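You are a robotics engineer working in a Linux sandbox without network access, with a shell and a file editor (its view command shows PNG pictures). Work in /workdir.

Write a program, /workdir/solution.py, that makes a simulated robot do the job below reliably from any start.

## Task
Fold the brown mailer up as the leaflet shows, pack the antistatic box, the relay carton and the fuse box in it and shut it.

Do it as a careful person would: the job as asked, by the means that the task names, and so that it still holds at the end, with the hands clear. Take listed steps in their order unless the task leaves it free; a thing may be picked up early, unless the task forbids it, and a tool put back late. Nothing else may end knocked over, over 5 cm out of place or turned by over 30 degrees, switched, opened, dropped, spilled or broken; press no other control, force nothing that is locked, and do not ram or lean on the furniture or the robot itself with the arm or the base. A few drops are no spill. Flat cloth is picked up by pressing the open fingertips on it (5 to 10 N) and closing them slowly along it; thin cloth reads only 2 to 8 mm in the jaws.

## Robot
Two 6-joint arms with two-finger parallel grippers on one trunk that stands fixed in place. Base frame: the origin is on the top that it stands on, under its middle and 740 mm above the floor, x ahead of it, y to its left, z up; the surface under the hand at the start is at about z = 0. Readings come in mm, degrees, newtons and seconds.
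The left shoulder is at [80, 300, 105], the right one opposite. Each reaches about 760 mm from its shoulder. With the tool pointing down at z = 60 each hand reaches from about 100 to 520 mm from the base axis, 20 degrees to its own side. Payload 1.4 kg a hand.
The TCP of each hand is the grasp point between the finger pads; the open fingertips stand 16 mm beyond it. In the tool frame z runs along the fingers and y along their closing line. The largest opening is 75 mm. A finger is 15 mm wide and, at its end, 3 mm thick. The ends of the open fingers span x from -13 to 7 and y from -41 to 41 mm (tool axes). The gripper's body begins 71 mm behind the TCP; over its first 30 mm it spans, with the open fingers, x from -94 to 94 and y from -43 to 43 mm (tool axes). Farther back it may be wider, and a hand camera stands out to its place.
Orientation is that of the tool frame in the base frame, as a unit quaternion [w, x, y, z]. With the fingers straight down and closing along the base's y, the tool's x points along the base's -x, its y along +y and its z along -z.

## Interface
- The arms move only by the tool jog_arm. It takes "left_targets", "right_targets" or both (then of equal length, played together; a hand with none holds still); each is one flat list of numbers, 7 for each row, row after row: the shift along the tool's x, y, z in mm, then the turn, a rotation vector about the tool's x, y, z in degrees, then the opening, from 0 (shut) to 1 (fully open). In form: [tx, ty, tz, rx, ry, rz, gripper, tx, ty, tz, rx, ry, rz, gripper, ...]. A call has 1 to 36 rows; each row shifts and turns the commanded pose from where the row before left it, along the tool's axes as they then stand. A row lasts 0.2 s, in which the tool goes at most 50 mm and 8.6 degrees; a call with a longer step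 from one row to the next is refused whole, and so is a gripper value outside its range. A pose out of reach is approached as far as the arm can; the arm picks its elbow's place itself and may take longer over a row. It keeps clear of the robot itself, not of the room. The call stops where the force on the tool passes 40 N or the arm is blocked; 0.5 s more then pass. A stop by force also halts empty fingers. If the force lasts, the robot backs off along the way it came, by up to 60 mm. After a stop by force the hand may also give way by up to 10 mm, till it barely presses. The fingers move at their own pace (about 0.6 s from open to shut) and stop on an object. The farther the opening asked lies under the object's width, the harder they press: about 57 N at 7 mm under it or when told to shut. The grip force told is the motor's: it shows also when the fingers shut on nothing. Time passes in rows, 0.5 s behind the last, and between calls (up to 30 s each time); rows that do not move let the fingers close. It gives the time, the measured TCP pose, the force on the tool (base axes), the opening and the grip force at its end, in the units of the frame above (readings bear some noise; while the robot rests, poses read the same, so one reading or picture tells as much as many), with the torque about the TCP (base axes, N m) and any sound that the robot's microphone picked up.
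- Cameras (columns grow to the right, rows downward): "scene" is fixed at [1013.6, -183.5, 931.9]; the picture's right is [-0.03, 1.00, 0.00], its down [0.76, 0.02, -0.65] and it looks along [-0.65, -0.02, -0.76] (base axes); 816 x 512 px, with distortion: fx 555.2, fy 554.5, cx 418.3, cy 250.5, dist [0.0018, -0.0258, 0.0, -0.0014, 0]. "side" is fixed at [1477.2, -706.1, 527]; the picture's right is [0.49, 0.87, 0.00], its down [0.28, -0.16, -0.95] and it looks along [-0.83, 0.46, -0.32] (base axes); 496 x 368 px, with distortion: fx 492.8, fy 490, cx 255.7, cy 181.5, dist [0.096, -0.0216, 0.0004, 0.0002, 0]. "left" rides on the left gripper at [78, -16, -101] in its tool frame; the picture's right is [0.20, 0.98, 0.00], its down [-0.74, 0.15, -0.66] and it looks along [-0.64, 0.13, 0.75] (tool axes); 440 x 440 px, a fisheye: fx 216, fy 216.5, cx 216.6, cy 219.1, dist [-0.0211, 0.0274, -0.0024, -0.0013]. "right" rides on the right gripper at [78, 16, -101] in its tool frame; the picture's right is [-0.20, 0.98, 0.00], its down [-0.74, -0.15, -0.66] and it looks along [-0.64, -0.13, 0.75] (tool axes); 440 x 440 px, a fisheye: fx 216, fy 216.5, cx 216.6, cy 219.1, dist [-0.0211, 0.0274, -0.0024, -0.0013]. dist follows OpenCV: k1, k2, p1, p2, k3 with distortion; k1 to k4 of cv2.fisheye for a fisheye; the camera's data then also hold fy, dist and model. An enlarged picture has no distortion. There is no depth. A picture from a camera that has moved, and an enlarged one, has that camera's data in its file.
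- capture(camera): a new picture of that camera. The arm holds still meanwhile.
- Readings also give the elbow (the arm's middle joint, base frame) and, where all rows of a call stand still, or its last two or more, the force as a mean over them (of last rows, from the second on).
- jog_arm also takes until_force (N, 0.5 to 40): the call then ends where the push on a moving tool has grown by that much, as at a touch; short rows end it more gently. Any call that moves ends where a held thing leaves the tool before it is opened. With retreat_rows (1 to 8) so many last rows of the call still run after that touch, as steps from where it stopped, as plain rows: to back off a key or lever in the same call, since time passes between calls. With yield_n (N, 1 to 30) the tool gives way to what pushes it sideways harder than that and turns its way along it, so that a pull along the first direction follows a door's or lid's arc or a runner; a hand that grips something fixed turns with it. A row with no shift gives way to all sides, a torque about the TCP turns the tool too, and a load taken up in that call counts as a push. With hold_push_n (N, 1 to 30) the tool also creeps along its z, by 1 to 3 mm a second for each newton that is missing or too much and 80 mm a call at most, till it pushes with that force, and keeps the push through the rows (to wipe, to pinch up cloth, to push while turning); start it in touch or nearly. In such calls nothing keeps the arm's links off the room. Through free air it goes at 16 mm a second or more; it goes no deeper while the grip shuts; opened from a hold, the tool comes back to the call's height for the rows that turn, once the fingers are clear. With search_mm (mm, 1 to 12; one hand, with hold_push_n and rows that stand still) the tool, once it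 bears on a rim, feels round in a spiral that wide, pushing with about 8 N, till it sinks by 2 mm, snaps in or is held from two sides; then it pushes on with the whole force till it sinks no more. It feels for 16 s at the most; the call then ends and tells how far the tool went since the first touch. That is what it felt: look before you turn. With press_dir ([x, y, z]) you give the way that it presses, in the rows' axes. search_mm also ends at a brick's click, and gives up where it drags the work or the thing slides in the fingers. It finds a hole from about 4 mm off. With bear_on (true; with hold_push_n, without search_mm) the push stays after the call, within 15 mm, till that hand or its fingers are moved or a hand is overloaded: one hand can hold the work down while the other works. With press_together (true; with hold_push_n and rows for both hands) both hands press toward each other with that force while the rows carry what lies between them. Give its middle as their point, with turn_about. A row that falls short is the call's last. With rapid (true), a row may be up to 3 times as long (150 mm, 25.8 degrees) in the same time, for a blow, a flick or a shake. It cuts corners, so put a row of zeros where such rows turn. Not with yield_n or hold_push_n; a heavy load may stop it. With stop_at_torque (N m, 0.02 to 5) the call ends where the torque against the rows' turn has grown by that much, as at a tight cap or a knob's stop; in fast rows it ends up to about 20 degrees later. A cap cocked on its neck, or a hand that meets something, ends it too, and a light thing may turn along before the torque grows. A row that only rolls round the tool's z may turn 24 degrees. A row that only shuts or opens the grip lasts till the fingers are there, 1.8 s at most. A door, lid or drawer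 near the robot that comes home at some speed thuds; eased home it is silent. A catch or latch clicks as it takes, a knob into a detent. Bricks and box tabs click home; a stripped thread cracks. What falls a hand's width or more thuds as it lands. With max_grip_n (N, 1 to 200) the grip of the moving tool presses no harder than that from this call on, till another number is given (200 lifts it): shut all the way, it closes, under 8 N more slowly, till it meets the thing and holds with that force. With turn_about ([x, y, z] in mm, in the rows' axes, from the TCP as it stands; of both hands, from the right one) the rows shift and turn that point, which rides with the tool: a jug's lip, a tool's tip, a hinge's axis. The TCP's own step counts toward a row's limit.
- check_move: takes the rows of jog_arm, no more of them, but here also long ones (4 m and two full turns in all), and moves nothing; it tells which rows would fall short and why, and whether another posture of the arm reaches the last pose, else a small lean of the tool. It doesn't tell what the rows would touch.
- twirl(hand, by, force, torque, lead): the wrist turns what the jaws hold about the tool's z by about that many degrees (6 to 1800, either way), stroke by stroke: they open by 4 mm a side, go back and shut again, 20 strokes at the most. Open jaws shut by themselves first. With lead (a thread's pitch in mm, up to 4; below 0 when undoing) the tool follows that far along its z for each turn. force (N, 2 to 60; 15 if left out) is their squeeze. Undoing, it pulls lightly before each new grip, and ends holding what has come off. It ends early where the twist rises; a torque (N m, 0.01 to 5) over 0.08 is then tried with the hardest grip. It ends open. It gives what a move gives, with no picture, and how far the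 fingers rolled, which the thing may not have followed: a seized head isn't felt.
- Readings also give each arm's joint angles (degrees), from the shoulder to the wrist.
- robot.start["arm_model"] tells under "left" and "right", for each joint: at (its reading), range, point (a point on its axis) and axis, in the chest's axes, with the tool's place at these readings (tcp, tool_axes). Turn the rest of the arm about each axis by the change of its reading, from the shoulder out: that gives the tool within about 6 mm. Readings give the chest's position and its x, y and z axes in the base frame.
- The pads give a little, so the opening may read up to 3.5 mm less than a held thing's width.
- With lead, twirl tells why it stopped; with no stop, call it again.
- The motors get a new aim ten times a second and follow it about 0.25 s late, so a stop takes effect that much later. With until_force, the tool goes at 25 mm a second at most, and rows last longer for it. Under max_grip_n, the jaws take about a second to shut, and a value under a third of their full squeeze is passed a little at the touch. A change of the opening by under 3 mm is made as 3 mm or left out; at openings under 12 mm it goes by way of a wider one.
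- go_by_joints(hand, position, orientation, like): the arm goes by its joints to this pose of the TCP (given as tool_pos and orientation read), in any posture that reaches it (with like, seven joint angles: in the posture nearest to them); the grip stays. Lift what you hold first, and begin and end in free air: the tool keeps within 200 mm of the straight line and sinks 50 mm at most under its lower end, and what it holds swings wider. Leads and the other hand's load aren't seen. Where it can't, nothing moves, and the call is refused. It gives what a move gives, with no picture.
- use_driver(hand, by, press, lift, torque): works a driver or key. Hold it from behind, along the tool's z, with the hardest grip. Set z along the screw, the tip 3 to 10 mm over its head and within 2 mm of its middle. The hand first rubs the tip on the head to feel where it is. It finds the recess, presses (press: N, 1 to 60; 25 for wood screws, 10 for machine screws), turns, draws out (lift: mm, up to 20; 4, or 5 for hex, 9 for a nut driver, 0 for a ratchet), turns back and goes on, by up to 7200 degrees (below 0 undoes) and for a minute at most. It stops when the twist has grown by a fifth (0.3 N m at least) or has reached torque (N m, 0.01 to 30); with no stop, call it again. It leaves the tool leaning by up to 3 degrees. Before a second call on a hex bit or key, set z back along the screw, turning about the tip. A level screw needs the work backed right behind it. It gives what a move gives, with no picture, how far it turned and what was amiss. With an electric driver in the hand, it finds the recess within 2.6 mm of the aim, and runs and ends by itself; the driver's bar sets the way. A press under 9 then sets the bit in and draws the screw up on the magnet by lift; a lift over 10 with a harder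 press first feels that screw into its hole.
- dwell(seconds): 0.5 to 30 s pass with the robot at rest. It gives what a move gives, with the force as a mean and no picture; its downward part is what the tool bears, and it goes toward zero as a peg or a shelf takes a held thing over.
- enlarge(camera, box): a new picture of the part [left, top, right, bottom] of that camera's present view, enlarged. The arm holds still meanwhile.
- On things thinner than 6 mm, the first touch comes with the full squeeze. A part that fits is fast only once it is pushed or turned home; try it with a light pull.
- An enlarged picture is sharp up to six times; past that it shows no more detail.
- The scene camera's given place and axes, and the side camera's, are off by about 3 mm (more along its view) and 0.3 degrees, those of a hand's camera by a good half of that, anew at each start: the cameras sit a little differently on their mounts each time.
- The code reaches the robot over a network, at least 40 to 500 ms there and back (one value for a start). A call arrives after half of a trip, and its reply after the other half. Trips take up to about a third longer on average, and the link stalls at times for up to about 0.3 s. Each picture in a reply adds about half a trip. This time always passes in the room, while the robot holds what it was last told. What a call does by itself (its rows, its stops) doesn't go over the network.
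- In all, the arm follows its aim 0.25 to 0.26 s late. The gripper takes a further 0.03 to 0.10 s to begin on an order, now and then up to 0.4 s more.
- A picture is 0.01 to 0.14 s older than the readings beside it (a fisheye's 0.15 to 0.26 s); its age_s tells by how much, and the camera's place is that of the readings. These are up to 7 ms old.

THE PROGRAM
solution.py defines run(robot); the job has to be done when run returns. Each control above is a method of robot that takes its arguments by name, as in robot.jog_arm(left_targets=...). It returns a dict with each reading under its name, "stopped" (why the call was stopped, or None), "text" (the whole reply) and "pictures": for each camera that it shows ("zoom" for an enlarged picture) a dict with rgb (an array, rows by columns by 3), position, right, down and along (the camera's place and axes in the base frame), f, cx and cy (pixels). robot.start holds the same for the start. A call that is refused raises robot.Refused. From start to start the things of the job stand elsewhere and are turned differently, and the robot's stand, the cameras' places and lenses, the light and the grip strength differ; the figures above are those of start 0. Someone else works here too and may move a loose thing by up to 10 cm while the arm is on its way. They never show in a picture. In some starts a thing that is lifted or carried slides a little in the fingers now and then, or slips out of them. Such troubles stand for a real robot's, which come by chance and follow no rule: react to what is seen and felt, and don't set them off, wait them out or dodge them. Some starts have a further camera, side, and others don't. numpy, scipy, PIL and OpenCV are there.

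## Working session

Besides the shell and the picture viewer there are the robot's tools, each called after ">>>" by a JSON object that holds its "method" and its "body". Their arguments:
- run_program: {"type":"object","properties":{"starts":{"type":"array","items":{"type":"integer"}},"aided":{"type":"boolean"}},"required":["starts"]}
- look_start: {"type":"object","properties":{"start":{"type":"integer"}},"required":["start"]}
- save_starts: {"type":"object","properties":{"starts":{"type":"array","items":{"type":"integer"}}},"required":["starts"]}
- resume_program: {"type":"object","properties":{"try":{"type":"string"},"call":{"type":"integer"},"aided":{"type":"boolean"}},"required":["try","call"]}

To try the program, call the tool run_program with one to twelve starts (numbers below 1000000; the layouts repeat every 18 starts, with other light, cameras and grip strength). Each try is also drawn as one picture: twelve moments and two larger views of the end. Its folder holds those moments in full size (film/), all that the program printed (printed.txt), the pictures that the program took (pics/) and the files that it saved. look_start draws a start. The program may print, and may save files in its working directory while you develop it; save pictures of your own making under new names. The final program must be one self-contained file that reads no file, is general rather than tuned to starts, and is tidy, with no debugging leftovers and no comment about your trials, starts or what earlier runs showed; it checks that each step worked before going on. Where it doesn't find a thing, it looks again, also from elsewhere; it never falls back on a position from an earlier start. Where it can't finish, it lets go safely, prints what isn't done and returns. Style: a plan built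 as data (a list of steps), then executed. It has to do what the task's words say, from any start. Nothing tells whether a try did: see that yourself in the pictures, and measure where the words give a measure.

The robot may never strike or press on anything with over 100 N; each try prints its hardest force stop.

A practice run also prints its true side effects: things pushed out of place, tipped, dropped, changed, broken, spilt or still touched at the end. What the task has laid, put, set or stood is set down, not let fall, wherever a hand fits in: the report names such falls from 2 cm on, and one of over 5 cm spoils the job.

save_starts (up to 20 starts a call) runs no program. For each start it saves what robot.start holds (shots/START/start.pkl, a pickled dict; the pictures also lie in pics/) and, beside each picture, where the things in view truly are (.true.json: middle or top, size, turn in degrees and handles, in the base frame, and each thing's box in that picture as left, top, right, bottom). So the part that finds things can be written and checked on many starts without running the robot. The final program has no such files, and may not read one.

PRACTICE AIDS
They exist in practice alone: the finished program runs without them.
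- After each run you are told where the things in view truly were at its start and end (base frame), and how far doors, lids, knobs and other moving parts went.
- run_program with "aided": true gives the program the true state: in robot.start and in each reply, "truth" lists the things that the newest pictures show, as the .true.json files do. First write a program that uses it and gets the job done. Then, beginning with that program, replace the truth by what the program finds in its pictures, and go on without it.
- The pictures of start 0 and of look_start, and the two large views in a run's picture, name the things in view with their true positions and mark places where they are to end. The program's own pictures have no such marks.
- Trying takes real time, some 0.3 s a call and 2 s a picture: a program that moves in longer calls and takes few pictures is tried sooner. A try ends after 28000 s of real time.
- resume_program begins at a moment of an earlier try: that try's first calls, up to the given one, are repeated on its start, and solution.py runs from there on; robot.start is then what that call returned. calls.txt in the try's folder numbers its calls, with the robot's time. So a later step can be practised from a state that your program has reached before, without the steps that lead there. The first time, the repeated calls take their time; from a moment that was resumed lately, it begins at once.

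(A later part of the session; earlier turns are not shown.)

```bash
cd /workdir; cat src/job.py
```

```text
from fold import *


# ---------------------------------------------------------------- the job

STAGES = ((388, 65, 82), (290, 32, 90), (365, 35, 90))      # x, y, yaw of the mailer, worked left of the middle
SLOTS = {"antistatic box": (10, 26), "relay carton": (-42, -30), "fuse box": (40, -32)}     # X toward the packing hand
LANES = ((0, disc(185, 200, 45)), (1, disc(50, -175, 55)), (2, disc(160, 115, 72)), (2, disc(295, 168, 22)),
         (2, disc(258, -12, 28)))            # stage, and where the hands come low in it


def grasp(flip, pitch):
    """The tool's pose in an item's frame: closing across its width, the wrist pitched toward the camera."""
    return at((0, 0, 3.5 + 6 * abs(sin(pitch))), lean(flip, pitch, flip))


class Job:
    def __init__(self, robot):
        self.rig = Rig(robot)
        self.eyes = Eyes(self.rig)
        self.hands = {h: Hand(self, h) for h in HANDS}
        self.items = [Item(name, *spec) for name, spec in ITEMS.items()]
        self.M = self.table = self.packer = self.near = self.far = None
        self.angles, self.locks = dict.fromkeys(PANELS, 0.0), {"+": 0, "-": 0}
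        self.stage, self.measured, self.lanes, self.carried = -1, False, LANES, None

    def note(self, *args):
        pass

    # ---- finding things

    def survey(self):
        """Find blank, table and items, and choose where to work."""
        views = [self.eyes.capture("scene")]
        self.M, share = find_blank(views)
        if share < 0.6:
            self.rig.move(**{h: [Way(at((240, 420 * s, 130), lean(180, 10, 180)), straight=False)] for h, s in zip(HANDS, (1, -1))})
            views += [self.eyes.capture(c) for c in self.eyes.fixed]
            self.M, share = find_blank(views)
            if share < 0.5:
                raise Failed("the flat mailer is nowhere to be seen")
        views = self.calibrate(((300, 150, 140, 0), (380, 160, 120, 50), (270, 190, 170, -45)))
        self.rig.move(still=1, **{h: [Way(at((310, 320 * s, 150), lean(180, 5, 180)), straight=False)] for h, s in zip(HANDS, (1, -1))})
        ends = [self.eyes.capture(c) for c in (*HANDS, "scene")]
        self.table = find_table([v for v in views if v.camera == "scene"] + ends)
        if self.table is None:
            raise Failed("the table is not to be seen")
        self.packer = self.hands["right"]
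        for item in self.items:
            if not self.spot(item, views + ends):
                self.search(item)
        away = -1 if np.mean([item.T[1, 3] for item in self.items]) > self.M[1, 3] else 1
        self.packer = self.hands["right" if away > 0 else "left"]
        support = lambda s: min(depth(self.table, p) for p in apply(self.stages(s)[2], [(100, -20, 0), (-100, -20, 0), (0, -60, 0)]))
        side = away if support(away) > min(5, support(-away)) else -away
        self.places = self.stages(side)
        self.near, self.far = (self.hands[h] for h in HANDS[::side])

    @staticmethod
    def stages(side):
        return [place(x, side * y, 90 + side * (yaw - 90)) for x, y, yaw in STAGES]

    def calibrate(self, stations):
        """Look at the flat blank from several sides, and learn from that where it and the hands truly are."""
        middle, views = apply(self.M, (0, 40, 0)), []
        for x, y, z, roll in stations:
            ways = {}
            for h, s in zip(HANDS, (1, -1)):
                p = np.array([x, s * np.clip(s * middle[1] + y, -50, 400), z])
                tilt = np.degrees(np.arctan2(np.linalg.norm((p - middle)[:2]), z + 60))
                ways[h] = [Way(at(p, lean(bearing(p - middle), min(tilt, 55), 180 + s * roll)), 75, straight=False)]
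            self.rig.move(still=1, **ways)
            views += [self.eyes.capture(c) for c in (*HANDS, "scene")]
        M, share = find_blank(views[-1:])
        if share > 0.6 and np.linalg.norm(apply(M, (0, 40, 0)) - middle) > 35:
            self.M = M
            raise Failed("the mailer has been moved")
        views += [v for v in (self.eyes.enlarge(c, apply(self.M, lifted(1.1 * BLANK))) for c in self.eyes.fixed) if v]
        self.M = self.eyes.calibrate(views, self.M)
        return views

    def measure_flat(self):
        self.calibrate(((330, 150, 120, 0), (400, 170, 110, 55), (300, 230, 90, -50), (260, 140, 160, 60), (400, 260, 100, 10)))
        self.measured = True

    def spot(self, item, views, z=0, near=None):
        """Take the item's pose from the best of those views that agree on it."""
        found = [f for f in (find_item(v, item, front_part(self.table, 150), z, near) for v in views) if f and f[1] < 4.5]
        backers = lambda T: sum(np.linalg.norm(T[:3, 3] - other[:3, 3]) < 25 for other, _ in found)
        if found:
            item.T = min(found, key=lambda f: f[1] - 1.5 * backers(f[0]))[0]
        return bool(found)

    def search(self, item):
        hand = self.packer
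        for x, y, toward, tilt in ((300, 300, 180, 10), (380, 380, 160, 35), (220, 420, 180, 5), (380, 200, 150, 35), (230, 190, 110, 25)):
            s = hand.sign
            hand.go(Way(at((x, s * y, 150), lean(s * toward, tilt, 180)), 75, straight=False), still=1)
            if self.spot(item, [self.eyes.capture(c) for c in (hand.name, *self.eyes.fixed)]):
                return
        raise Failed(f"the {item.name} is nowhere to be seen")

    def look(self, expected=None):
        """Stand both hands off and measure where the mailer lies and how its creases stand."""
        for farther in (0, 50, 0):
            self.rig.move(still=1, **{h: [hand.home(farther)] for h, hand in self.hands.items()})
            for arm in self.rig.arm.values():
                arm.recover()
            upright = self.angles["back"] > 30 or "back" in (expected or {})
            extent = apply(self.M, [(x, y, 0) for x in (-260, 260) for y in (-150, 150)] + [(0, 150, 260 * upright), (0, 330 * (self.angles["back"] < 30), 0)])
            views = [self.eyes.capture(h) for h in HANDS] + [self.eyes.enlarge(c, extent) for c in self.eyes.fixed]
            if self.measure([view for view in views if view], expected or {}):
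                return
        raise Failed("the mailer can't be made out")

    def measure(self, views, expected):
        fit = track(self.eyes, views, self.M, self.angles, expected)
        self.note(f"share {fit.share:.2f}")
        if fit.share < 0.5:
            return False
        for item in filter(self.is_in_box, self.items):
            item.T = fit.M @ inv(self.M) @ item.T
        self.M = fit.M
        self.angles.update(fit.angles)
        for h, hand in self.hands.items():
            hand.arm.correct(self.eyes.errors[h][6:] + fit.errors[h])
            self.locks[hand.side] *= is_rolled(self.angles, hand.side)
        return True

    # ---- moving things about

    def room(self, item):
        """For each cell of the table, how far it is from where this item would be in the way."""
        taken = [other.outline() for other in self.items if other is not item]
        stops = [self.M] + self.places[self.stage + 1:]
        for i, (A, B) in enumerate(zip(stops, stops[1:] + stops[-1:])):
            outline = BLANK if self.stage + i < 0 else np.minimum(BLANK, (250, 90))
            taken += [apply(blend(A, B, s), lifted(outline)) for s in np.linspace(0, 1, 12)]
        taken += [apply(self.places[stage], lifted(lane * (s, 1))) for stage, lane in self.lanes if stage >= self.stage for s in (1, -1)]
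        taken += [disc(0, 0, 60), disc(60, 300, 70), disc(60, -300, 70)]
        taken += [np.array([(25, y), (95, y), (95, 2 * y), (25, 2 * y)]) for y in (200, -200)]
        free = cv2.dilate(cover([self.table]), np.ones((7, 7))) & (1 - cover(taken))
        return cv2.distanceTransform(free, cv2.DIST_L2, 5) * CELL

    @staticmethod
    def margin(item, room, x, y, yaw):
        """The least room round the item and the fingers beside it, if it lay at (x, y, yaw)."""
        length, width = item.size[:2] / 2
        points = [(a * length, b * width) for a in (-1, -0.5, 0, 0.5, 1) for b in (-1, 0, 1)] + [(0, width + 10), (0, -width - 10)]
        cells = (np.stack([x, y], -1)[..., None, :] + apply(place(0, 0, yaw), lifted(points))[:, :2] - CORNER) / CELL
        cells = np.clip(np.round(cells).astype(int), 0, np.array(room.shape) - 1)
        return room[cells[..., 0], cells[..., 1]].min(-1)

    def grasps(self, T, pitches):
        """The grasps by which the packing hand can take up an item that lies at T."""
        for pitch in pitches:
            for flip in (0, 180):
                if self.can_reach(T @ grasp(flip, pitch)):
                    yield grasp(flip, pitch)

    def can_reach(self, T):
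        return all(self.packer.arm.solve(pose(z * UP) @ T) is not None for z in (0, 45))

    def is_ready(self, item):
        """Out of the mailer's way, and lying so that it can be packed."""
        return self.margin(item, self.room(item), *item.T[:2, 3], heading(item.T)) > 5 and any(True for _ in self.grasps(item.T, [20]))

    def parking(self, item, held):
        """A free place where an item that is held by grasp `held` can be set down and taken up again."""
        room, shoulder = self.room(item), self.packer.arm.points[0, :2]
        x, y = CELLS[::2, ::2, 0].ravel(), CELLS[::2, ::2, 1].ravel()
        radius = np.hypot(x - shoulder[0], y - shoulder[1])
        within = (radius > 175) & (radius < 470) & (x > 130) & (cover([front_part(self.table, 190)])[::2, ::2].ravel() > 0)
        x, y, radius = x[within], y[within], radius[within]
        ample, options = np.clip(room[::2, ::2].ravel()[within].max() / 5, 12, 25), []
        aside = 0.05 * (np.abs(y) - 0.6 * x) - 0.1 * np.maximum(radius - 340, 0)
        for yaw in range(0, 360, 15):
            camera = wrap(yaw + heading(held) - np.degrees(np.arctan2(y - shoulder[1], x - shoulder[0])) - 180)
            margin = self.margin(item, room, x, y, yaw)
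            score = np.minimum(margin, ample) + aside - 0.02 * np.maximum(np.abs(camera) - 55, 0)
            options += [(score[i], x[i], y[i], yaw) for i in np.flatnonzero((margin > 9) & (np.abs(camera) < 95))]
        tried = []
        for _, *spot in sorted(options, reverse=True):
            if all(np.abs(np.subtract(spot, old)).max() > 20 for old in tried):
                tried.append(spot)
                if self.can_reach(place(*spot) @ held) and any(True for _ in self.grasps(place(*spot), [20])):
                    return place(*spot)
                if len(tried) > 25:
                    break
        return None

    def approach(self, item, choose):
        """Hover over the item as `choose` says, and look again until it lies where it was thought to."""
        hand = self.packer
        for _ in range(4):
            held = choose()
            if held is None:
                return None
            before = item.T
            hand.reach(Way(pose(55 * UP) @ before @ held, 75, straight=False), within=2.5)
            if not self.spot(item, [self.eyes.capture(hand.name)], near=before[:3, 3]):
                hand.lift(150)
                self.search(item)
            turn = wrap(heading(item.T) - heading(before))
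            item.T = item.T @ place(0, 0, 180 * (abs(turn) > 90))
            if np.linalg.norm(item.T[:3, 3] - before[:3, 3]) < 15 and abs(wrap(heading(item.T) - heading(before))) < 12:
                return held
        raise Failed(f"the {item.name} doesn't keep its place")

    def pick(self, item, held, height):
        hand, T = self.packer, item.T @ held
        width = item.size[1] / held[1, 1] ** 2           # more than the item's own where it is taken askew
        hand.reach(Way(pose(24 * UP) @ T, min(75, width + 22)))
        hand.reach(Way(T), speed=80)
        if hand.grip(0, 25, 6) > width + 4:
            raise Failed(f"the {item.name} lies crooked in the fingers")
        self.check_held(item)
        self.carried = item, T
        hand.go(Way(pose(25 * UP) @ T), Way(pose(height * UP) @ T), speed=120)
        self.check_held(item)

    def holds(self, item):
        return self.packer.arm.opening > item.size[1] - 6 and self.packer.arm.squeeze > 3

    def check_held(self, item):
        if not self.holds(item):
            raise Failed(f"the {item.name} is not in the fingers")

    def put(self, item, T, opening, height):
        """Lower the tool to pose T, let the item go and rise."""
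        hand = self.packer
        hand.reach(Way(pose(12 * UP) @ T), speed=100)
        self.check_held(item)
        hand.go(Way(T, force=-1.0 * UP), speed=40, still=2)
        self.carried = None
        hand.grip(min(75, max(item.size[1], hand.arm.opening) + opening), 200)
        hand.go(Way(T), Way(T @ pose((0, 0, -height))), speed=100)

    def set_aside(self, item):
        """Carry the item to a free place, taking it askew if it can't be reached otherwise; False if there is no way yet."""
        def choose():
            for skew in (place(0, 0, angle) for angle in (0, 13, -13, 26, -26)):
                for held in self.grasps(item.T @ skew, (20, 0, 35, -15, 43)):
                    goal[:] = [self.parking(item, skew @ held)]
                    if goal[0] is not None:
                        return skew @ held

        goal = []
        held = self.approach(item, choose)
        if held is None:
            return False
        self.pick(item, held, 55)
        item.T = goal[0]
        self.packer.go(Way(pose(55 * UP) @ item.T @ held, straight=False))
        self.put(item, item.T @ held, 16, 60)
        return True

    def clear_one(self, items):
        """Set aside one of the items that isn't ready."""
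        if any(self.set_aside(item) for item in items if not self.is_ready(item)):
            return
        if not self.lanes:
            raise Failed("a thing can't be taken up, or there is no free place for it")
        self.lanes = ()

    def press_points(self, goal, daring):
        """Two points of the mailer, and tool axes, by which the hands can slide it to `goal`; `daring` (mm) narrows the margins."""
        path = [blend(self.M, goal, s) for s in (0, 0.25, 0.5, 0.75, 1)]
        flat = self.angles["back"] < 30
        points = [(x, y, 3) for x in range(-210, 211, 30) for y in range(-105, 300, 30) if depth(BLANK, (x, y)) > 27] if flat else \
                 [(hand.sign * x, y, z) for hand in self.hands.values() for x, y, z in
                  ([(105, y, 71) for y in (-45, -25, daring - 25)] if self.angles["outer" + hand.side] > 60 else
                   [(85, 0, 3), (125, 0, 3), (140, 0, 3), (85, -25, 3), (140, -35, 3)])]
        points = np.reshape([p for p in points if all(depth(self.table, q) > 12 - daring / 4 and np.linalg.norm(q) > 170 - daring
                                                      for q in (apply(M, p) for M in path))], (-1, 3))
        tracks, usable = np.array([apply(M, points) for M in path]), {}
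        for h in HANDS:
            radius = np.linalg.norm((tracks - self.rig.arm[h].points[0])[..., :2], axis=-1)
            usable[h] = np.flatnonzero((radius.min(0) > 235 - 1.5 * daring) & (radius.max(0) < 500 + daring))
        score = lambda i, j: min((tracks[:, i, 1] - tracks[:, j, 1]).min(), 290) - 0.3 * np.linalg.norm((points[i] + points[j]) / 2 - (0, 20, 3))
        for pair in sorted(((i, j) for i in usable["left"] for j in usable["right"]), key=lambda pair: -score(*pair))[:15]:
            if (tracks[:, pair[0], 1] - tracks[:, pair[1], 1]).min() < 165 - daring / 2:
                continue
            choice = {}
            for h, i, s in zip(HANDS, pair, (1, -1)):
                arm = self.rig.arm[h]
                out = (tracks[:, i] - arm.points[0])[:, :2]
                tilt = np.interp(np.linalg.norm(out, axis=1).max(), (300, 500), (8, 25))
                R = lean(bearing(-out[2]), tilt, bearing(-out[2])) if flat else lean(90 * s, 20, 90 * s + 8 * s)
                if all(arm.solve(at(p, R), 50 - daring / 2) is not None for p in tracks[::2, i]):
                    choice[h] = (points[i], R)
            if len(choice) == 2:
                return choice
        return None

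    def slide(self, stage):
        """Press on the mailer with both hands and slide it to the place of this stage, or as far as they can."""
        for daring, share in product((0, 40), (1, 0.7, 0.45, 0.25)):
            goal = blend(self.M, self.places[stage], 1.1 * share)
            choice = self.press_points(goal, daring)
            if choice:
                break
        else:
            raise Failed("the hands can't slide the mailer from where it lies")
        start, move, force = self.M, self.rig.move, 9
        on = lambda h, M, shift=0: at(apply(M, choice[h][0]) + shift, choice[h][1])
        move(still=1, **{h: [Way(on(h, start, 110 * UP), 0, straight=False), Way(on(h, start, 14 * UP))] for h in HANDS})
        move(speed=50, still=1, **{h: [Way(on(h, start)), Way(on(h, start), force=-force * UP)] for h in HANDS})
        lag = lambda h, M: (apply(M, choice[h][0]) - self.rig.arm[h].tip()) * (1, 1, 0)
        off = {h: -lag(h, start) for h in HANDS}
        push = {h: 0.35 * force * unit(lag(h, goal) + off[h] + 1e-6) - force * UP for h in HANDS}
        move(speed=70, still=1, **{h: [Way(on(h, blend(start, goal, s), off[h]), force=push[h]) for s in (0.02, 0.25, 0.5, 0.75, 1)] for h in HANDS})
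        extra = dict.fromkeys(HANDS, 0)
        for _ in range(3):
            left = {h: lag(h, goal) + off[h] for h in HANDS}
            self.note(f"slide {choice['left'][0]} {choice['right'][0]} {left['left']} {left['right']} z {[self.rig.arm[h].tip()[2].round() for h in HANDS]}")
            if max(np.linalg.norm(v) for v in left.values()) < 3:
                break
            extra = {h: extra[h] + left[h] for h in HANDS}
            move(speed=40, still=1, **{h: [Way(on(h, goal, off[h] + extra[h]), force=push[h])] for h in HANDS})
        now = {h: self.rig.arm[h].true() for h in HANDS}
        move(speed=100, **{h: [Way(now[h], force=-force * UP), Way(now[h]), Way(pose(105 * UP) @ now[h])] for h in HANDS})
        self.M, self.stage = blend(start, goal, 0.88), max(self.stage, stage - (share < 1))

    def is_at(self, stage, within=14):
        return np.linalg.norm(apply(inv(self.M) @ self.places[stage], [(-150, 0, 0), (150, 0, 0)]) - [(-150, 0, 0), (150, 0, 0)], axis=1).max() < within

    def has_strayed(self):
        """Whether the mailer ought to be slid back to its place, and can be."""
        closed = all(map(self.is_locked, self.hands.values()))
        return not self.is_at(self.stage, 50 if closed else 35) and not any(map(self.is_half_up, self.hands.values()))

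    def pack(self, item):
        """Take the item up and lay it in its place in the box, the wrist leaning away from the nearest wall."""
        hand, (x, y) = self.packer, SLOTS[item.name]
        beside = Way(at((270, 290 * hand.sign, 115), lean(180, 8, 180)), straight=False)
        hand.go(beside)
        held = self.approach(item, lambda: next(self.grasps(item.T, [20]), None))
        if held is None:
            return self.clear_one([item])
        self.pick(item, held, 110)
        roll = 15 * np.sign(y)
        T = pose((x, y, 3 + item.size[1] / 2 * sin(15)), rot([roll, 0, 0])) @ grasp(0, 20)
        over = lambda p, opening=None: hand.to(p, T[:3, :3], opening)
        hand.go(beside, hand.to((205, -25, 125), lean(0, 25, 0), straight=False))
        self.check_held(item)
        hand.reach(over((x + 8, 0.3 * y, 105)))
        self.check_held(item)
        hand.go(hand.way(T @ pose((0, 0, -30))), speed=80)
        self.put(item, hand.way(T).T, 9, 55)
        item.T = self.M @ pose((hand.sign * x, y, 3))
        hand.go(over((x - 5, 0, 110), 75), still=2)
        seen = self.spot(item, [self.eyes.capture(hand.name)], 3, item.T[:3, 3])
        hand.go(over((x + 35, 0, 120)), hand.to((205, -25, 140), lean(0, 35, 20)))
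        if not seen:
            self.search(item)

    def is_in_box(self, item):
        return self.stage == 2 and (np.abs(apply(inv(self.M), item.T[:3, 3])[:2]) < (100, 65)).all()

    def is_packed(self, item):
        corners = apply(inv(self.M), lifted(item.outline()))
        return np.abs(corners[:, 0]).max() < 99 and corners[:, 1].min() > -64 and corners[:, 1].max() < 70

    # ---- the steps that fold

    def hold_floor(self, hand, y=-12):
        hand.hold((38, y, 3), lean(0, 32, 0), 18, 36)

    def hold_rim(self, hand, y=-38, opening=36):
        for x in (95, 87):
            hand.hold((x, y, 68), lean(0, 62, 0), 18, opening, EDGE)
            self.note("rim", hand)
            if hand.lag()[2] > -12:
                return
            hand.lift()
        raise Failed("the hand slips off the side wall")

    def other(self, hand):
        return self.near if hand is self.far else self.far

    def ear(self, hand, wall):
        loose = not is_rolled(self.angles, self.other(hand).side)
        self.hold_floor(self.other(hand), 24 if loose and wall == "back" else -12)      # there a finger keeps the wall from tipping in
        fold_ear(hand, wall, self.angles[wall], self.angles[wall + " ear" + hand.side], 170 if loose else 163)
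        self.other(hand).lift()

    def overhangs(self, hand):
        """Whether the end of the side panel lies beyond the table's edge."""
        return depth(self.table, apply(hand.world(), (238, -6, 0))) < -4

    def is_loose(self, hand):
        """Whether fingers can get under the end of the side panel."""
        ends = [apply(frame("inner" + hand.side, self.angles), (248 * hand.sign, 0, 0))[2], self.angles["outer" + hand.side] - 15]
        return self.overhangs(hand) or max(ends) > 10

    def stand(self, hand):
        self.hold_floor(self.other(hand))
        raise_side(hand, self.overhangs(hand))
        self.other(hand).lift()

    def side(self, hand):
        holder, rolled = self.other(hand), is_rolled(self.angles, hand.side)
        if rolled or is_rolled(self.angles, holder.side):
            self.hold_floor(holder)
        else:
            hold_front(holder, self.angles["front"])
        self.rig.heard = ""
        if rolled:
            hand.reach(at_side(hand, 85, 110, 0, 36, straight=False), at_side(hand, 85, 26, 0, 36))
        else:
            roll_side(hand)
        lock_side(hand)
        holder.lift(opening=36)
        self.locks[hand.side] += max(self.rig.heard.count("click"), 0.7)

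    def is_half_up(self, hand):
        return self.angles["outer" + hand.side] > 10 and not self.is_locked(hand)

    def is_locked(self, hand):
        """Both tabs have clicked, or the wall has been pressed home three times."""
        return self.locks[hand.side] >= 2

    def on_lid(self, hand, action):
        self.hold_rim(self.other(hand))
        action(hand, self.angles["lid"] + self.angles["back"] - 89)
        self.other(hand).lift()

    def shut(self):
        self.hold_rim(self.near, -46, 18)
        shut_lid(self.far, self.near, self.angles["lid"] + self.angles["back"] - 89, self.angles["tuck"])

    def let_go(self):
        """After a mishap: put back what is carried, open the fingers and draw the hands away, the one that presses last."""
        for hand in sorted(self.hands.values(), key=lambda hand: np.abs(hand.arm.bend).max()):
            arm = hand.arm
            for escape in (-30 * arm.true()[:3, 2], 20 * UP + 30 * unit((arm.tip() - arm.points[0]) * (1, 1, 0))):
                try:
                    hand.ease()
                    if hand is self.packer and self.carried and self.holds(self.carried[0]):
                        item, T = self.carried
                        hand.lift()
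                        hand.go(Way(pose(100 * UP) @ T, straight=False))
                        self.put(item, T, 16, 30)
                    hand.grip(min(75, arm.opening + 25), 200, 3)
                    hand.go(Way(pose(escape) @ arm.true()), speed=80)
                    hand.lift()
                    break
                except Failed:
                    continue
```

```bash
cd /workdir; cat src/plan.py src/head.txt; cat dev/tap.py; cat dev/stub.py; cat dev/ed.py; cat dev/build.py; cat dev/ov.sh dev/sh.sh
```

```text
from job import *


# ---------------------------------------------------------------- the plan

class Step:
    """`act` is repeated until `done`. `creases` gives (least, usual, most) degrees for the creases that it works on,
    and `needs` the earlier steps that must still hold."""

    def __init__(self, name, act, *args, creases=None, done=None, unless=None, needs=(), tries=3, look=True):
        self.name, self.act, self.args, self.creases = name, act, args, creases or {}
        self.check, self.unless, self.needs, self.tries, self.look = done, unless, needs, tries, look

    def done(self, job):
        if self.unless and self.unless():
            return True
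        return all(low <= job.angles[c] <= high for c, (low, _, high) in self.creases.items()) and (not self.check or self.check())


def make_plan(job):
    near, far = job.near, job.far
    plan = [
        Step("set the things aside", job.clear_one, job.items, done=lambda: all(map(job.is_ready, job.items)), tries=10, look=False),
        Step("slide the blank in front of the robot", job.slide, 0, done=lambda: job.is_at(0), tries=5),
        Step("measure it there", job.measure_flat, done=lambda: job.measured, look=False),
        Step("pry up a lid wing", pry, near, (-159, 207), (-1, 0), 58.4, (0, 1), 60, creases={"wing" + far.side: (17, 27, 60)}, tries=6),
        Step("raise the back wall", raise_back, far, near, job.angles,
             creases={"back": (70, 83, 100), "lid": (-40, -14, 15), "back ear+": (-180, -38, 180), "back ear-": (-180, -38, 180),
                      "wing" + far.side: (-180, 6, 180)}),
        Step("draw the mailer near", job.slide, 1, done=lambda: job.is_at(1)),
        Step("pry up the front wall", pry, near, (60, -134), (0, -1), 67.4, (1, 0), 35, creases={"front": (7, 10, 120)}, tries=6),
        Step("raise the front wall", raise_front, near, far,
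             creases={"front": (77, 88, 110), "front ear+": (-180, -41, 180), "front ear-": (-180, -41, 180)}),
        Step("push the mailer out", job.slide, 2, done=lambda: job.is_at(2)),
    ]
    walls = []
    for hand in (far, near):
        k = hand.side
        before = [
            Step("fold a back ear in", job.ear, hand, "back", creases={"back ear" + k: (72, 84, 120)}),
            Step("fold a front ear in", job.ear, hand, "front", creases={"front ear" + k: (72, 84, 120)}),
            Step("pry up a side panel", pry, hand, (250, -35), (1, 0), 67, (0, 1), 40, creases={"inner" + k: (7, 13, 120)},
                 unless=partial(job.is_loose, hand), tries=6),
        ]
        stand = Step("stand a side panel up", job.stand, hand, needs=before,
                     creases={"outer" + k: (30, 50, 120), "inner" + k: (-180, 14, 180)})
        walls.append(Step("roll a side wall over and lock it", job.side, hand, done=partial(job.is_locked, hand), needs=[stand], tries=4,
                          creases={"outer" + k: (72, 90, 120), "inner" + k: (-180, 95, 180), "front": (-180, 89, 180), "back": (-180, 88, 180)}))
        plan += before + [stand, walls[-1]]
    plan += [Step("pack the " + item.name, job.pack, item, done=partial(job.is_packed, item), needs=walls, tries=5) for item in job.items]
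    flap = lambda least: Step("crease the tuck flap", job.on_lid, far, crease_tuck, creases={"tuck": (least, 65, 100), "lid": (-60, -12, 22)})
    wings = [Step("crease a lid wing", job.on_lid, hand, crease_wing, creases={"wing" + hand.side: (84, 92, 115)}) for hand in (near, far)]
    tuck = Step("tuck the lid in", job.shut, creases={"lid": (72, 91, 100), "tuck": (-180, 89, 180)}, needs=[*walls, flap(45), *wings], tries=4)
    return plan + [flap(58), *wings, tuck, Step("press the lid home", press_lid, far, creases={"lid": (83, 91, 100)}, needs=[tuck])]


def carry_out(job, step):
    for _ in range(step.tries):
        if step.done(job):
            return
        for earlier in step.needs:
            carry_out(job, earlier)
        if step.creases and job.has_strayed():
            attempt(job, step, job.slide, job.stage)
            inspect(job, step, {})
        attempt(job, step, step.act, *step.args)
        if step.look:
            inspect(job, step, {crease: usual for crease, (_, usual, _) in step.creases.items()})
    if not step.done(job):
        raise Failed(step.name)


def attempt(job, step, action, *args):
    """Whether the action goes through; if it doesn't, the hands let go."""
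    try:
        action(*args)
        return True
    except Failed as trouble:
        print(f"{step.name}: {trouble}")
        job.let_go()
        return False


def inspect(job, step, expected):
    if not any(attempt(job, step, job.look, expected) for _ in range(3)):
        raise Failed(step.name)


def run(robot):
    job = Job(robot)
    plan = [Step("find the mailer and the things", job.survey, done=lambda: job.near is not None, look=False)]
    try:
        carry_out(job, plan[0])
        plan = make_plan(job)
        while plan:
            carry_out(job, plan[0])
            del plan[0]
    except Exception as trouble:
        job.let_go()
        print(f"Stopped at: {trouble}. Not done: " + "; ".join(step.name for step in plan))
"""Fold the flat mailer into a box, pack three things in it and shut it.

The cameras and the arms' true joint angles are calibrated on the flat blank. A plan of steps is then carried out;
after each step the mailer's pose and creases are measured again, and a step that hasn't worked is repeated.
Lengths are in mm, angles in degrees, forces in newtons.
"""
"""harness: logs, truth comparison, dataset, resume"""
import sys,pickle,glob,os,traceback,time; sys.path[:0]=['/workdir/src']
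from plan import *
np.set_printoptions(suppress=True,precision=1,linewidth=200)
NAMES={'back wall':'back','front wall':'front','lid':'lid','tuck flap':'tuck'}
for w,k in(('right','+'),('left','-')):
    for a,b in(('back ear','back ear'),('front ear','front ear'),('inner wall','inner'),('outer wall','outer'),('wall top','top'),('lid wing','wing')): NAMES[f'{w} {a}']=b+k
short=lambda n:''.join(w[0] for w in n.rstrip('+-').split()).upper().replace('T','T' if n=='tuck' else 't')+(n[-1] if n[-1] in'+-' else '')
f0=lambda v:','.join(f'{x:.0f}' for x in v)
class Tap:
    def __init__(s,robot): s.robot,s.start,s.Refused,s.calls,s.A,s.P,s.t,s.fresh=robot,robot.start,robot.Refused,0,{},{},0,set(); s.see(robot.start)
    def __getstate__(s): return {k:v for k,v in s.__dict__.items() if k not in('robot','Refused')}
    def __setstate__(s,d): s.__dict__.update(d)
    def see(s,r):
        t=r.get('truth') or []; s.t=r.get('t',s.t)
        for x in t['things'] if isinstance(t,dict) else t:
            n=NAMES.get(x['name'][13:])
            if n and 'now' in x: s.A[n]=x['now']; s.fresh.add(n)
            elif 'centre' in x and 'yaw' in x: s.P[x['name']]=(*x['centre'],x['yaw'],x.get('tilt',0)); s.fresh.add(x['name'])
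    def __getattr__(s,name):
        if name.startswith('_') or name=='robot': raise AttributeError(name)
        def call(**kw):
            s.calls+=1
            try: r=getattr(s.robot,name)(**kw)
            except s.Refused as e: print('  REFUSED',name,str(e)[:150]); raise
            s.see(r); s.W={h:r.get(h+'_wrist_force',s.__dict__.get('W',{}).get(h)) for h in HANDS}
            if name=='jog_arm':
                extra=[l for l in r['text'].split('\n') if not l.startswith(('t:','left_','right_','chest','truth','stops so far','hardest press')) and 'joints allow' not in l]
                if extra: print(f'  NOTE c{s.calls}',' / '.join(extra)[:170])
            return r
        return call
def _slim(v):
    d={k:x for k,x in v.__dict__.items() if k not in('log','tint','maps')}; d['lens']={k:x for k,x in v.lens.items() if k!='rgb'}; return d
View.__getstate__=_slim
def pack_view(v):
    L=dict(v.lens); L['rgb']=cv2.imencode('.png',L['rgb'])[1]; return dict(camera=v.camera,lens=L,T=v.T,table=v.table,posture=getattr(v,'posture',None))
class Lab(Job):
    aid=True; D=np.eye(4); step=''; n=0; detail=''; probe=False; share=''
    def truth(s):
        b=s.rig.robot.P.get('brown mailer'); return None if b is None else s.D@place(b[0],b[1],b[3])
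    def off(s,T,U): D=inv(T)@U; return f'({D[0,3]:.1f},{D[1,3]:.1f},{heading(D):.1f})'
    def save(s,kind,views,**kw):
        tap=s.rig.robot; s.n+=1
        pickle.dump(dict(kind=kind,step=s.step,views=[pack_view(v) for v in views],M=s.M,angles=dict(s.angles),true=s.truth(),A=dict(tap.A),P=dict(tap.P),fresh=set(tap.fresh),D=s.D,table=s.table,
            q={h:(a.q,a.offset,a.opening) for h,a in s.rig.arm.items()},model=tap.start['arm_model'],**kw),open(f'{"probe" if kind=="probe" else "look"}{s.n:02d}.pkl','wb'))
    def calibrate(s,stations):
        V=Job.calibrate(s,stations); E=s.eyes; s.D=np.eye(4); T=s.truth()
        print(' calib',len(E.sightings),'sightings',''.join(v.camera[:2]+' ' for v,*_ in E.sightings),'rms',np.sqrt((E.misfit**2).mean()).round(2),'L',E.errors['left'][6:],'R',E.errors['right'][6:],'M-true',T is not None and s.off(T,s.M))
        s.save('calib',V)
        if T is not None: s.D=s.M@inv(T)
        return V
    def spot(s,item,views,z=0,near=None):
        r=Job.spot(s,item,views,z,near); b=s.rig.robot.P.get(item.name)
        if near is not None: s.save('spot',views,item=item.name,T=item.T,found=r)
        if r and b: U=s.D@place(b[0],b[1],b[3]); U=U@place(0,0,180*(abs(heading(inv(U)@item.T))>90)); print('  spot',item.name[:5],views[0].camera,len(views),f0(b),s.off(U,item.T))
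        else: print('  spot',item.name[:5],r,item.T is not None and f0([*item.T[:2,3],heading(item.T)]))
        return r
    def measure(s,views,expected):
        tap=s.rig.robot; s.save('look',views,expected=expected); T=s.truth(); was=s.M
        ok=True
        if s.aid: s.M=T; s.angles.update(tap.A)
        else: ok=Job.measure(s,views,expected)
        show=[c for c in PANELS if c in expected or (c in tap.fresh and abs(tap.A.get(c,0)-s.angles[c])>6 and not(c[-1] in'+-' and is_rolled(s.angles,c[-1]) and 'wing' not in c))]
        print(f' look{s.n} {s.share} t={tap.t:.0f} M=({f0([*s.M[:2,3],heading(s.M)])}) moved{s.off(was,s.M)}',*([] if s.aid or T is None else ['err'+s.off(T,s.M)]),*[f'{short(c)}={s.angles[c]:.0f}'+(f'[{tap.A[c]:.0f}]' if c in tap.A and not s.aid else '') for c in show],
              *([f'tilt {tap.P["brown mailer"][4]}'] if T is not None and tap.P['brown mailer'][4] else []))
        tap.fresh.clear(); return ok
    def note(s,tag,*hands):
        tap=s.rig.robot
        if tag.startswith('share'): s.share=tag[6:]; return
        if s.probe and hands and not tag.startswith(('press','top','shut','pry')): h=hands[0]; tap.fresh.clear(); s.save('probe',[s.eyes.capture(h.name)],tag=tag,bend=h.arm.bend,goal=h.arm.goal,command=h.arm.command)
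        o=f'   . {tag} c{tap.calls}'
        for h in hands:
            a=h.arm; p=h.tip(); o+=f' {h.name[0]}({f0(p)}) e({f0(p-apply(h.local(a.fk(a.goal)),TIP))}) o{a.opening:.1f} g{a.squeeze:.0f}'
            if a.opening>20: o+=' F'+'/'.join(','.join(f'{x:.1f}' for x in h.tip(finger(k,a.opening-3))) for k in(1,-1))
        if s.detail and tag.startswith(s.detail): tap.enlarge(camera=h.name,box=[140,160,300,260])
        o+=' N'+'/'.join(f'{np.linalg.norm(tap.W[h]):.0f}' for h in HANDS)
        T=s.truth(); o+=' '+' '.join(f'{short(c)}={v:.0f}' for c,v in tap.A.items() if abs(v-s.angles[c])>3)
        print(o,s.off(s.M,T) if T is not None else '')
def find_state(pattern,t):
    """the saved state, among runs matching the pattern, whose last call ended at time t"""
    for d in sorted(glob.glob(f'/workdir/runs/{pattern}_start*'),reverse=True):
        if not os.path.exists(d+'/calls.txt') or not os.path.exists(d+'/out.txt'): continue
        T={l.split()[0]:l.split()[1] for l in open(d+'/calls.txt') if len(l.split())>2}
        for l in open(d+'/out.txt'):
            if l.startswith(('#','END')):
                c=l.split()[-2][1:]
                if c in T and abs(float(T[c])-t)<0.06:
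                    f=f"{d}/step{int(l.split()[0][1:]):02d}.pkl" if l[0]=='#' else sorted(glob.glob(d+'/step*.pkl'))[-1]
                    print('resumed',f[14:]); return pickle.load(open(f,'rb'))
def go(robot,aid=True,last=99,resume=None,first=0,after=None,probe=False):
    sys.stdout=open('out.txt','w',buffering=1)
    try:
        if resume:
            j=find_state(resume,robot.start['t']); tap=j.rig.robot; tap.robot,tap.Refused=robot,robot.Refused; first=j.next
            for it in j.items: it.__class__=Item
        else:
            j=Lab(Tap(robot)); tap=j.rig.robot; j.step='survey'; j.aid=aid
            carry_out(j,Step('survey',j.survey,done=lambda:j.near is not None,look=False))
        j.aid=aid; j.probe=probe
        for i,st in list(enumerate(make_plan(j)))[first:last+1]:
            j.next=i; j.step=st.name; pickle.dump(j,open(f'step{i:02d}.pkl','wb')); print(f'#{i} {st.name} c{tap.calls} t={tap.t:.0f}')
            carry_out(j,st)
        j.next=last+1; pickle.dump(j,open(f'step{last+1:02d}.pkl','wb')); print(f'END c{tap.calls} t={tap.t:.0f}')
        if after: after(j)
    except Failed as e: print('FAILED',e)
    except Exception: print(traceback.format_exc()[-900:])
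import sys; sys.path.insert(0,'/workdir/dev')
from tap import *
def run(robot): go(robot,aid=False)
def sub(p,*pairs):
    p='/workdir/src/'+p+'.py'; s=open(p).read()
    for a,b in pairs:
        assert s.count(a)==1,(p,s.count(a),a)
        s=s.replace(a,b)
    open(p,'w').write(s)
def block(p,first,after,text):
    p='/workdir/src/'+p+'.py'; s=open(p).read(); a=s.index(first); b=s.index(after,a+1) if after else len(s)
    open(p,'w').write(s[:a]+text+s[b:])
"""concatenate src into one file, without the dev notes"""
import re,sys,ast
out=[]
for m in 'core shape sight track hand fold job plan'.split():
    s=open(f'/workdir/src/{m}.py').read()
    s=re.sub(r'^from (core|shape|sight|track|hand|fold|job) import \*\n+','',s,flags=re.M)
    s=re.sub(r'^ *(hand\.job|self)\.note\(.*\n','',s,flags=re.M)
    s=s.replace('    def note(self, *args):\n        pass\n\n','')
    s=re.sub(r'^ *self\.misfit = .*\n','',s,flags=re.M)
    out.append(s.strip('\n'))
s=open('/workdir/src/head.txt').read()+'\n\n\n'.join(out)+'\n'
ast.parse(s); assert 'note' not in s
open(sys.argv[1] if len(sys.argv)>1 else '/workdir/out/built.py','w').write(s); print(len(s.split('\n')),'lines')
#!/bin/bash
# ov.sh RUN : retries and troubles per start
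for d in runs/$1_start*; do s=${d##*start}; echo "== $s: $(awk '/^#/{if(n>1)printf "%s x%d; ",k,n; k=$1; n=0} /^ look/{n++} END{if(n>1)printf "%s x%d",k,n}' $d/out.txt) clicks $(grep -o 'click' $d/out.txt | wc -l) $(tail -2 $d/out.txt | head -1 | grep -o ' L=.*')"; grep -vE '^( |#|END)' $d/out.txt | cut -c1-130 | sort | uniq -c; done
#!/bin/bash
# sh.sh RUN FROMSTEP TOSTEP PATTERN START... : compact log lines
r=$1; a=$2; b=$3; p=$4; shift 4
for s in "$@"; do echo "== $s"; sed -n "/^#$a /,/^#$b /p" runs/${r}_start$s/out.txt | grep -E "$p" | sed -E 's/ (t|I)[+-]=[0-9]+//g; s/(fold [0-9]+)\.[0-9]+/\1/; s/ c[0-9]+ / /; s/^ +\. //' | cut -c1-${W:-150} | head -${N:-40}; done
```

```bash
cd /workdir; cat dev/t80.py dev/t81.py dev/t70.py; ls -la /tmp/tables.pkl; ls runs | tail -30; cat dev/sim.py
```

```text
"""table finding, from the pictures of a run's survey"""
import sys,glob,json,pickle; sys.path[:0]=['/workdir/src']
from plan import *
def load(f,cam):
    L=json.load(open(f[:-4]+'.json')); L['rgb']=cv2.imread(f)[...,::-1].copy(); return View(L,cam)
def survey_views(d):
    fs=sorted(glob.glob(d+'/pics/0[0-3]?_*.png')); V=[]
    names=[f.split('/')[-1] for f in fs]
    z=[i for i,n in enumerate(names) if 'zoom' in n]
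    z=[i for i in z if i<=z[0]+1]
    use=[f for f in fs[:z[0]] if 'scene' in f and not f.split('/')[-1].startswith('000')][-3:]+fs[z[-1]+1:z[-1]+4]
    hand=[f for f in fs[:z[0]] if ('left' in f or 'right' in f) and not f.split('/')[-1].startswith('000')]
    V=[load(f,f.split('_')[-1][:-4]) for f in use]; H=[load(f,f.split('_')[-1][:-4]) for f in hand]
    for v in V+H: v.table=table_tint(v)
    M,share=find_blank(V[2:3])
    for c in ('scene','left','right'):
        t=np.median([table_tint(v,M) for v in V[:3]+H if v.camera==c],axis=0)
        for v in V+H:
            if v.camera==c: v.table=t
    return V,M
if __name__=='__main__':
    D={}
    for d in sorted(glob.glob('/workdir/runs/07[01]_start*')+glob.glob('/workdir/runs/06[5-9]_start*')):
        try: V,M=survey_views(d)
        except Exception as e: continue
        masks=[]
        for v in V:
            c,t=card_and_table(v); a,seen=from_above(v,np.dstack([c,t]).astype(np.float32))
            masks.append((v.camera,v.T,a[...,0]>0.5,a[...,1]>0.5,seen))
        rgb=from_above(V[-1],V[-1].lens['rgb'])[0]
        D[d.split('/')[-1]]=dict(masks=masks,M=M,table=find_table(V),rgb=rgb)
    pickle.dump(D,open('/tmp/tables.pkl','wb'))
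    for k,e in D.items(): T=e['table']; print(k,np.round(T.min(0)),np.round(T.max(0)))
import sys,pickle; sys.path[:0]=['/workdir/src']
from plan import *
D=pickle.load(open('/tmp/tables.pkl','rb'))
ims=[]
for k in sys.argv[1:]:
    e=D[k]; mask=0
    for cam,T,c,t,seen in e['masks']:
        table=cv2.morphologyEx((t&seen).astype(np.uint8),cv2.MORPH_OPEN,np.ones((7,7)))
        if cam in HANDS: table=cv2.erode(table,np.ones((5,5)))*(np.linalg.norm((CELLS-T[:3,3])[...,:2],axis=-1)<300)
        mask=mask|table
    im=e['rgb'][...,::-1].copy(); im[mask>0]=(0.5*im[mask>0]+(0,0,120)).astype(np.uint8)
    cv2.polylines(im,[np.round((e['table']-CORNER)[:,::-1]/CELL).astype(np.int32)],True,(0,255,0),1)
    im=im[::-1,::-1].copy(); cv2.putText(im,k,(5,15),0,0.5,(255,255,255)); ims.append(im)
while len(ims)%4: ims.append(0*ims[0])
cv2.imwrite('/workdir/out/m1.png',np.vstack([np.hstack(ims[i:i+4]) for i in range(0,len(ims),4)]))
import sys; sys.path.insert(0,'/workdir/dev')
from tap import *
rows=[]
for d in sorted(glob.glob('/workdir/runs/069_*')+glob.glob('/workdir/runs/070_*')+glob.glob('/workdir/runs/067_*')):
    if not os.path.exists(d+'/step22.pkl'): continue
    try: j=pickle.load(open(d+'/step22.pkl','rb'))
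    except Exception as e: continue
    P=j.rig.robot.P; b=P['brown mailer']; M=place(b[0],b[1],b[3]); r=[]
    for it in j.items:
        p=P[it.name]; D=inv(M)@place(p[0],p[1],p[3]); E=inv(j.M)@it.T
        r+=[D[0,3]*j.packer.sign,D[1,3],wrap(2*heading(D))/2, E[0,3]*j.packer.sign,E[1,3]]
    rows.append(r); print(d[-11:],j.packer.name,j.near.name,np.array(r))
print(np.mean(rows,0)); print(np.std(rows,0))
-rw-r--r-- 1 agent agent 209430831 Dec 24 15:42 /tmp/tables.pkl
069_start60
069_start61
069_start62
069_start63
069_start66
069_start67
070_start57
070_start59
070_start61
070_start62
070_start64
070_start65
070_start68
070_start69
070_start70
070_start71
070_start72
070_start73
071_start74
071_start75
071_start76
071_start77
071_start78
071_start79
071_start80
071_start81
071_start82
071_start83
071_start84
071_start85
"""offline: perfect arms and perfect sight; reports clearances with the detailed hull model"""
import sys,time,copy; sys.path[:0]=['/workdir/src']; sys.path.append('/workdir/dev')
from plan import *; import gt, model
np.set_printoptions(suppress=True,precision=1,linewidth=200)
OLD=lambda A:{k.replace('front ear','fear').replace('back ear','bear'):v for k,v in A.items()}
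LOW=[]
class Fake:
    class Refused(Exception): pass
    def __init__(s,n): s.start=gt.start(n); s.t=0; s.width=2
    def jog_arm(s,**kw):
        r=dict(stopped=None,text='')
        for h in HANDS:
            if h+'_targets' in kw:
                R=np.reshape(kw[h+'_targets'],(-1,7)); n=len(R)
                if np.linalg.norm(R[:,:3],axis=1).max()>50 or np.linalg.norm(R[:,3:6],axis=1).max()>8.6: print('  ROW TOO LONG',np.linalg.norm(R[:,:3],axis=1).max(),np.linalg.norm(R[:,3:6],axis=1).max())
            a=s.job.rig.arm[h]; q=a.goal-a.offset; T=a.fk(q); x,y,z,w=Rotation.from_matrix(T[:3,:3]).as_quat()
            r.update({h+'_tool_pos':list(T[:3,3]),h+'_orientation':[w,x,y,z],h+'_joint angles':list(np.insert(q,2,0)),h+'_opening':max(a.grip,s.width),h+'_finger_force':14})
        s.t+=0.2*n+0.6; return r
class Sim(Job):
    def __init__(s,n,report=True,jitter=0):
        f=Fake(n); f.job=s; Job.__init__(s,f); s.n=n; s.packing=False; s.report=report; s.trace={h:[] for h in HANDS}; s.count=0; s.tag=''; s.jit=jitter
        for h in HANDS:
            def row(q,bend,grip,a=s.rig.arm[h],h=h): s.trace[h].append((q,grip)); return Arm.row(a,q,bend,grip)
            s.rig.arm[h].row=row
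        s.rig.move=s.move; s.eyes.capture=lambda c:s.v; s.eyes.enlarge=lambda *a:None; s.eyes.calibrate=lambda v,M:s.M
        s.v=s.eyes.view('scene',f.start['pictures']['scene']); s.T=gt.truth(n)
    def spot(s,item,views,z=0,near=None):
        if item.T is None: x,y,z,a=s.T[item.name]; item.T=place(x+s.jit*np.random.randn(),y+s.jit*np.random.randn(),a)
        return True
    def side(s,h): Job.side(s,h); s.locks[h.side]=2
    def pick(s,item,*a): s.rig.robot.width=item.size[1]; Job.pick(s,item,*a)
    def put(s,*a): Job.put(s,*a); s.rig.robot.width=2
    def measure(s,views,expected): s.angles.update(expected); return True
    def look(s,expected=None): s.angles.update(expected or {}); Job.look(s,expected)
    def note(s,tag,*a):
        s.tag=tag; w=tag.split(); k=a[0].side if a else ''
        if w[0]=='tuck': s.angles['tuck']=min(65,float(w[1]))
        if w[0]=='start': s.angles['wing'+k]=35
        if w[0]=='pinch' and s.stage==2: s.angles['lid']=-15
        if w[0]=='wing': s.angles['wing'+k]=min(90,int(w[1])+30)
        if w[0]=='front' and w[1]!='ear': s.angles['front']=min(90,int(w[1])+5)
        if w[1:2]==['ear']: s.angles[w[0]+' ear'+k]=min(77,int(w[2])+10)
        if w[0]=='back' and w[1]!='ear': s.angles.update(back=int(w[1]),lid=int(w[2]))
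        if w[0]=='lid' and len(w)>1: s.angles['lid']=int(w[1])
        if w[0]=='wall': s.angles['front']=90
        if w[0]=='raise' and not is_rolled(s.angles,'-' if k=='+' else '+'): s.angles['front']=68
        if w[0]=='raise': s.angles['outer'+k]=50
        if w[0]=='in': s.rig.robot.width=8.5
        if w[0]=='again': s.angles.update({'outer'+k:90,'top'+k:80,'inner'+k:100})
    def move(s,**kw):
        for h in HANDS: s.trace[h].clear()
        Rig.move(s.rig,**kw); s.count+=1
        if not s.report or s.M is None: return
        A=s.rig.arm; n=max(map(len,s.trace.values())); I=sorted({*range(0,n,2),n-1}); P={h:{i:model.parts(h,*(s.trace[h][i] if s.trace[h] else (A[h].goal,A[h].grip))) for i in I} for h in HANDS}
        for h in HANDS:
            if h not in kw: continue
            LOW.extend((s.stage,*p,s.count) for i in I for nm,H,T in P[h][i] if nm not in('foot','upper') for p in model.tf(T,H.P) if p[2]<27 and s.stage>=0 and not s.packing)
            free=any(not w.straight for w in kw[h]); o=[]; other=P['left' if h=='right' else 'right']; shape=OLD(s.angles)
            for name,fn,lim in(('card',lambda i:model.card(P[h][i],s.M,shape,skip=('tipP','tipM')),8 if free else 0),('floor',lambda i:model.floor(P[h][i]),10),('own',lambda i:model.own(P[h][i]),25),('other',lambda i:model.gap(P[h][i],other[i]+model.MAST),22)):
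                v,i=min((fn(i),i) for i in I)
                if v[0]<lim: o.append(f'{name}{v}@{i+1}/{n}')
            w=kw[h][-1]
            if w.T is not None:
                F=A[h].fk(A[h].goal); e=np.linalg.norm(rotvec((inv(w.T)@F)[:3,:3])); d=np.linalg.norm(apply(F,w.tip)-apply(w.T,w.tip))
                if e>5 or d>1.5: o.append(f'off {e:.0f}deg {d:.0f}mm q={A[h].goal.round()}')
            if o: print(f'  [{s.count} {s.tag}]',h[0],'FREE' if free else '',' '.join(o).replace("'",''))
import job as JOB
FB=JOB.find_blank
def play(n,first=0,last=99,report=True,jitter=0):
    JOB.find_blank=FB; j=Sim(n,report and first==0,jitter); j.survey(); P=make_plan(j); JOB.find_blank=lambda v:(None,0)
    for i,st in enumerate(P[:last+1]):
        j.report=report and i>=first; j.rig.robot.width=60 if st.act is pry else 2; j.tag=''; j.packing=st.name.startswith('pack')
        if j.report: print(i,st.name,f't={j.rig.robot.t:.0f}')
        carry_out(j,st)
    return j
if __name__=='__main__': play(*map(int,sys.argv[1:]))
```

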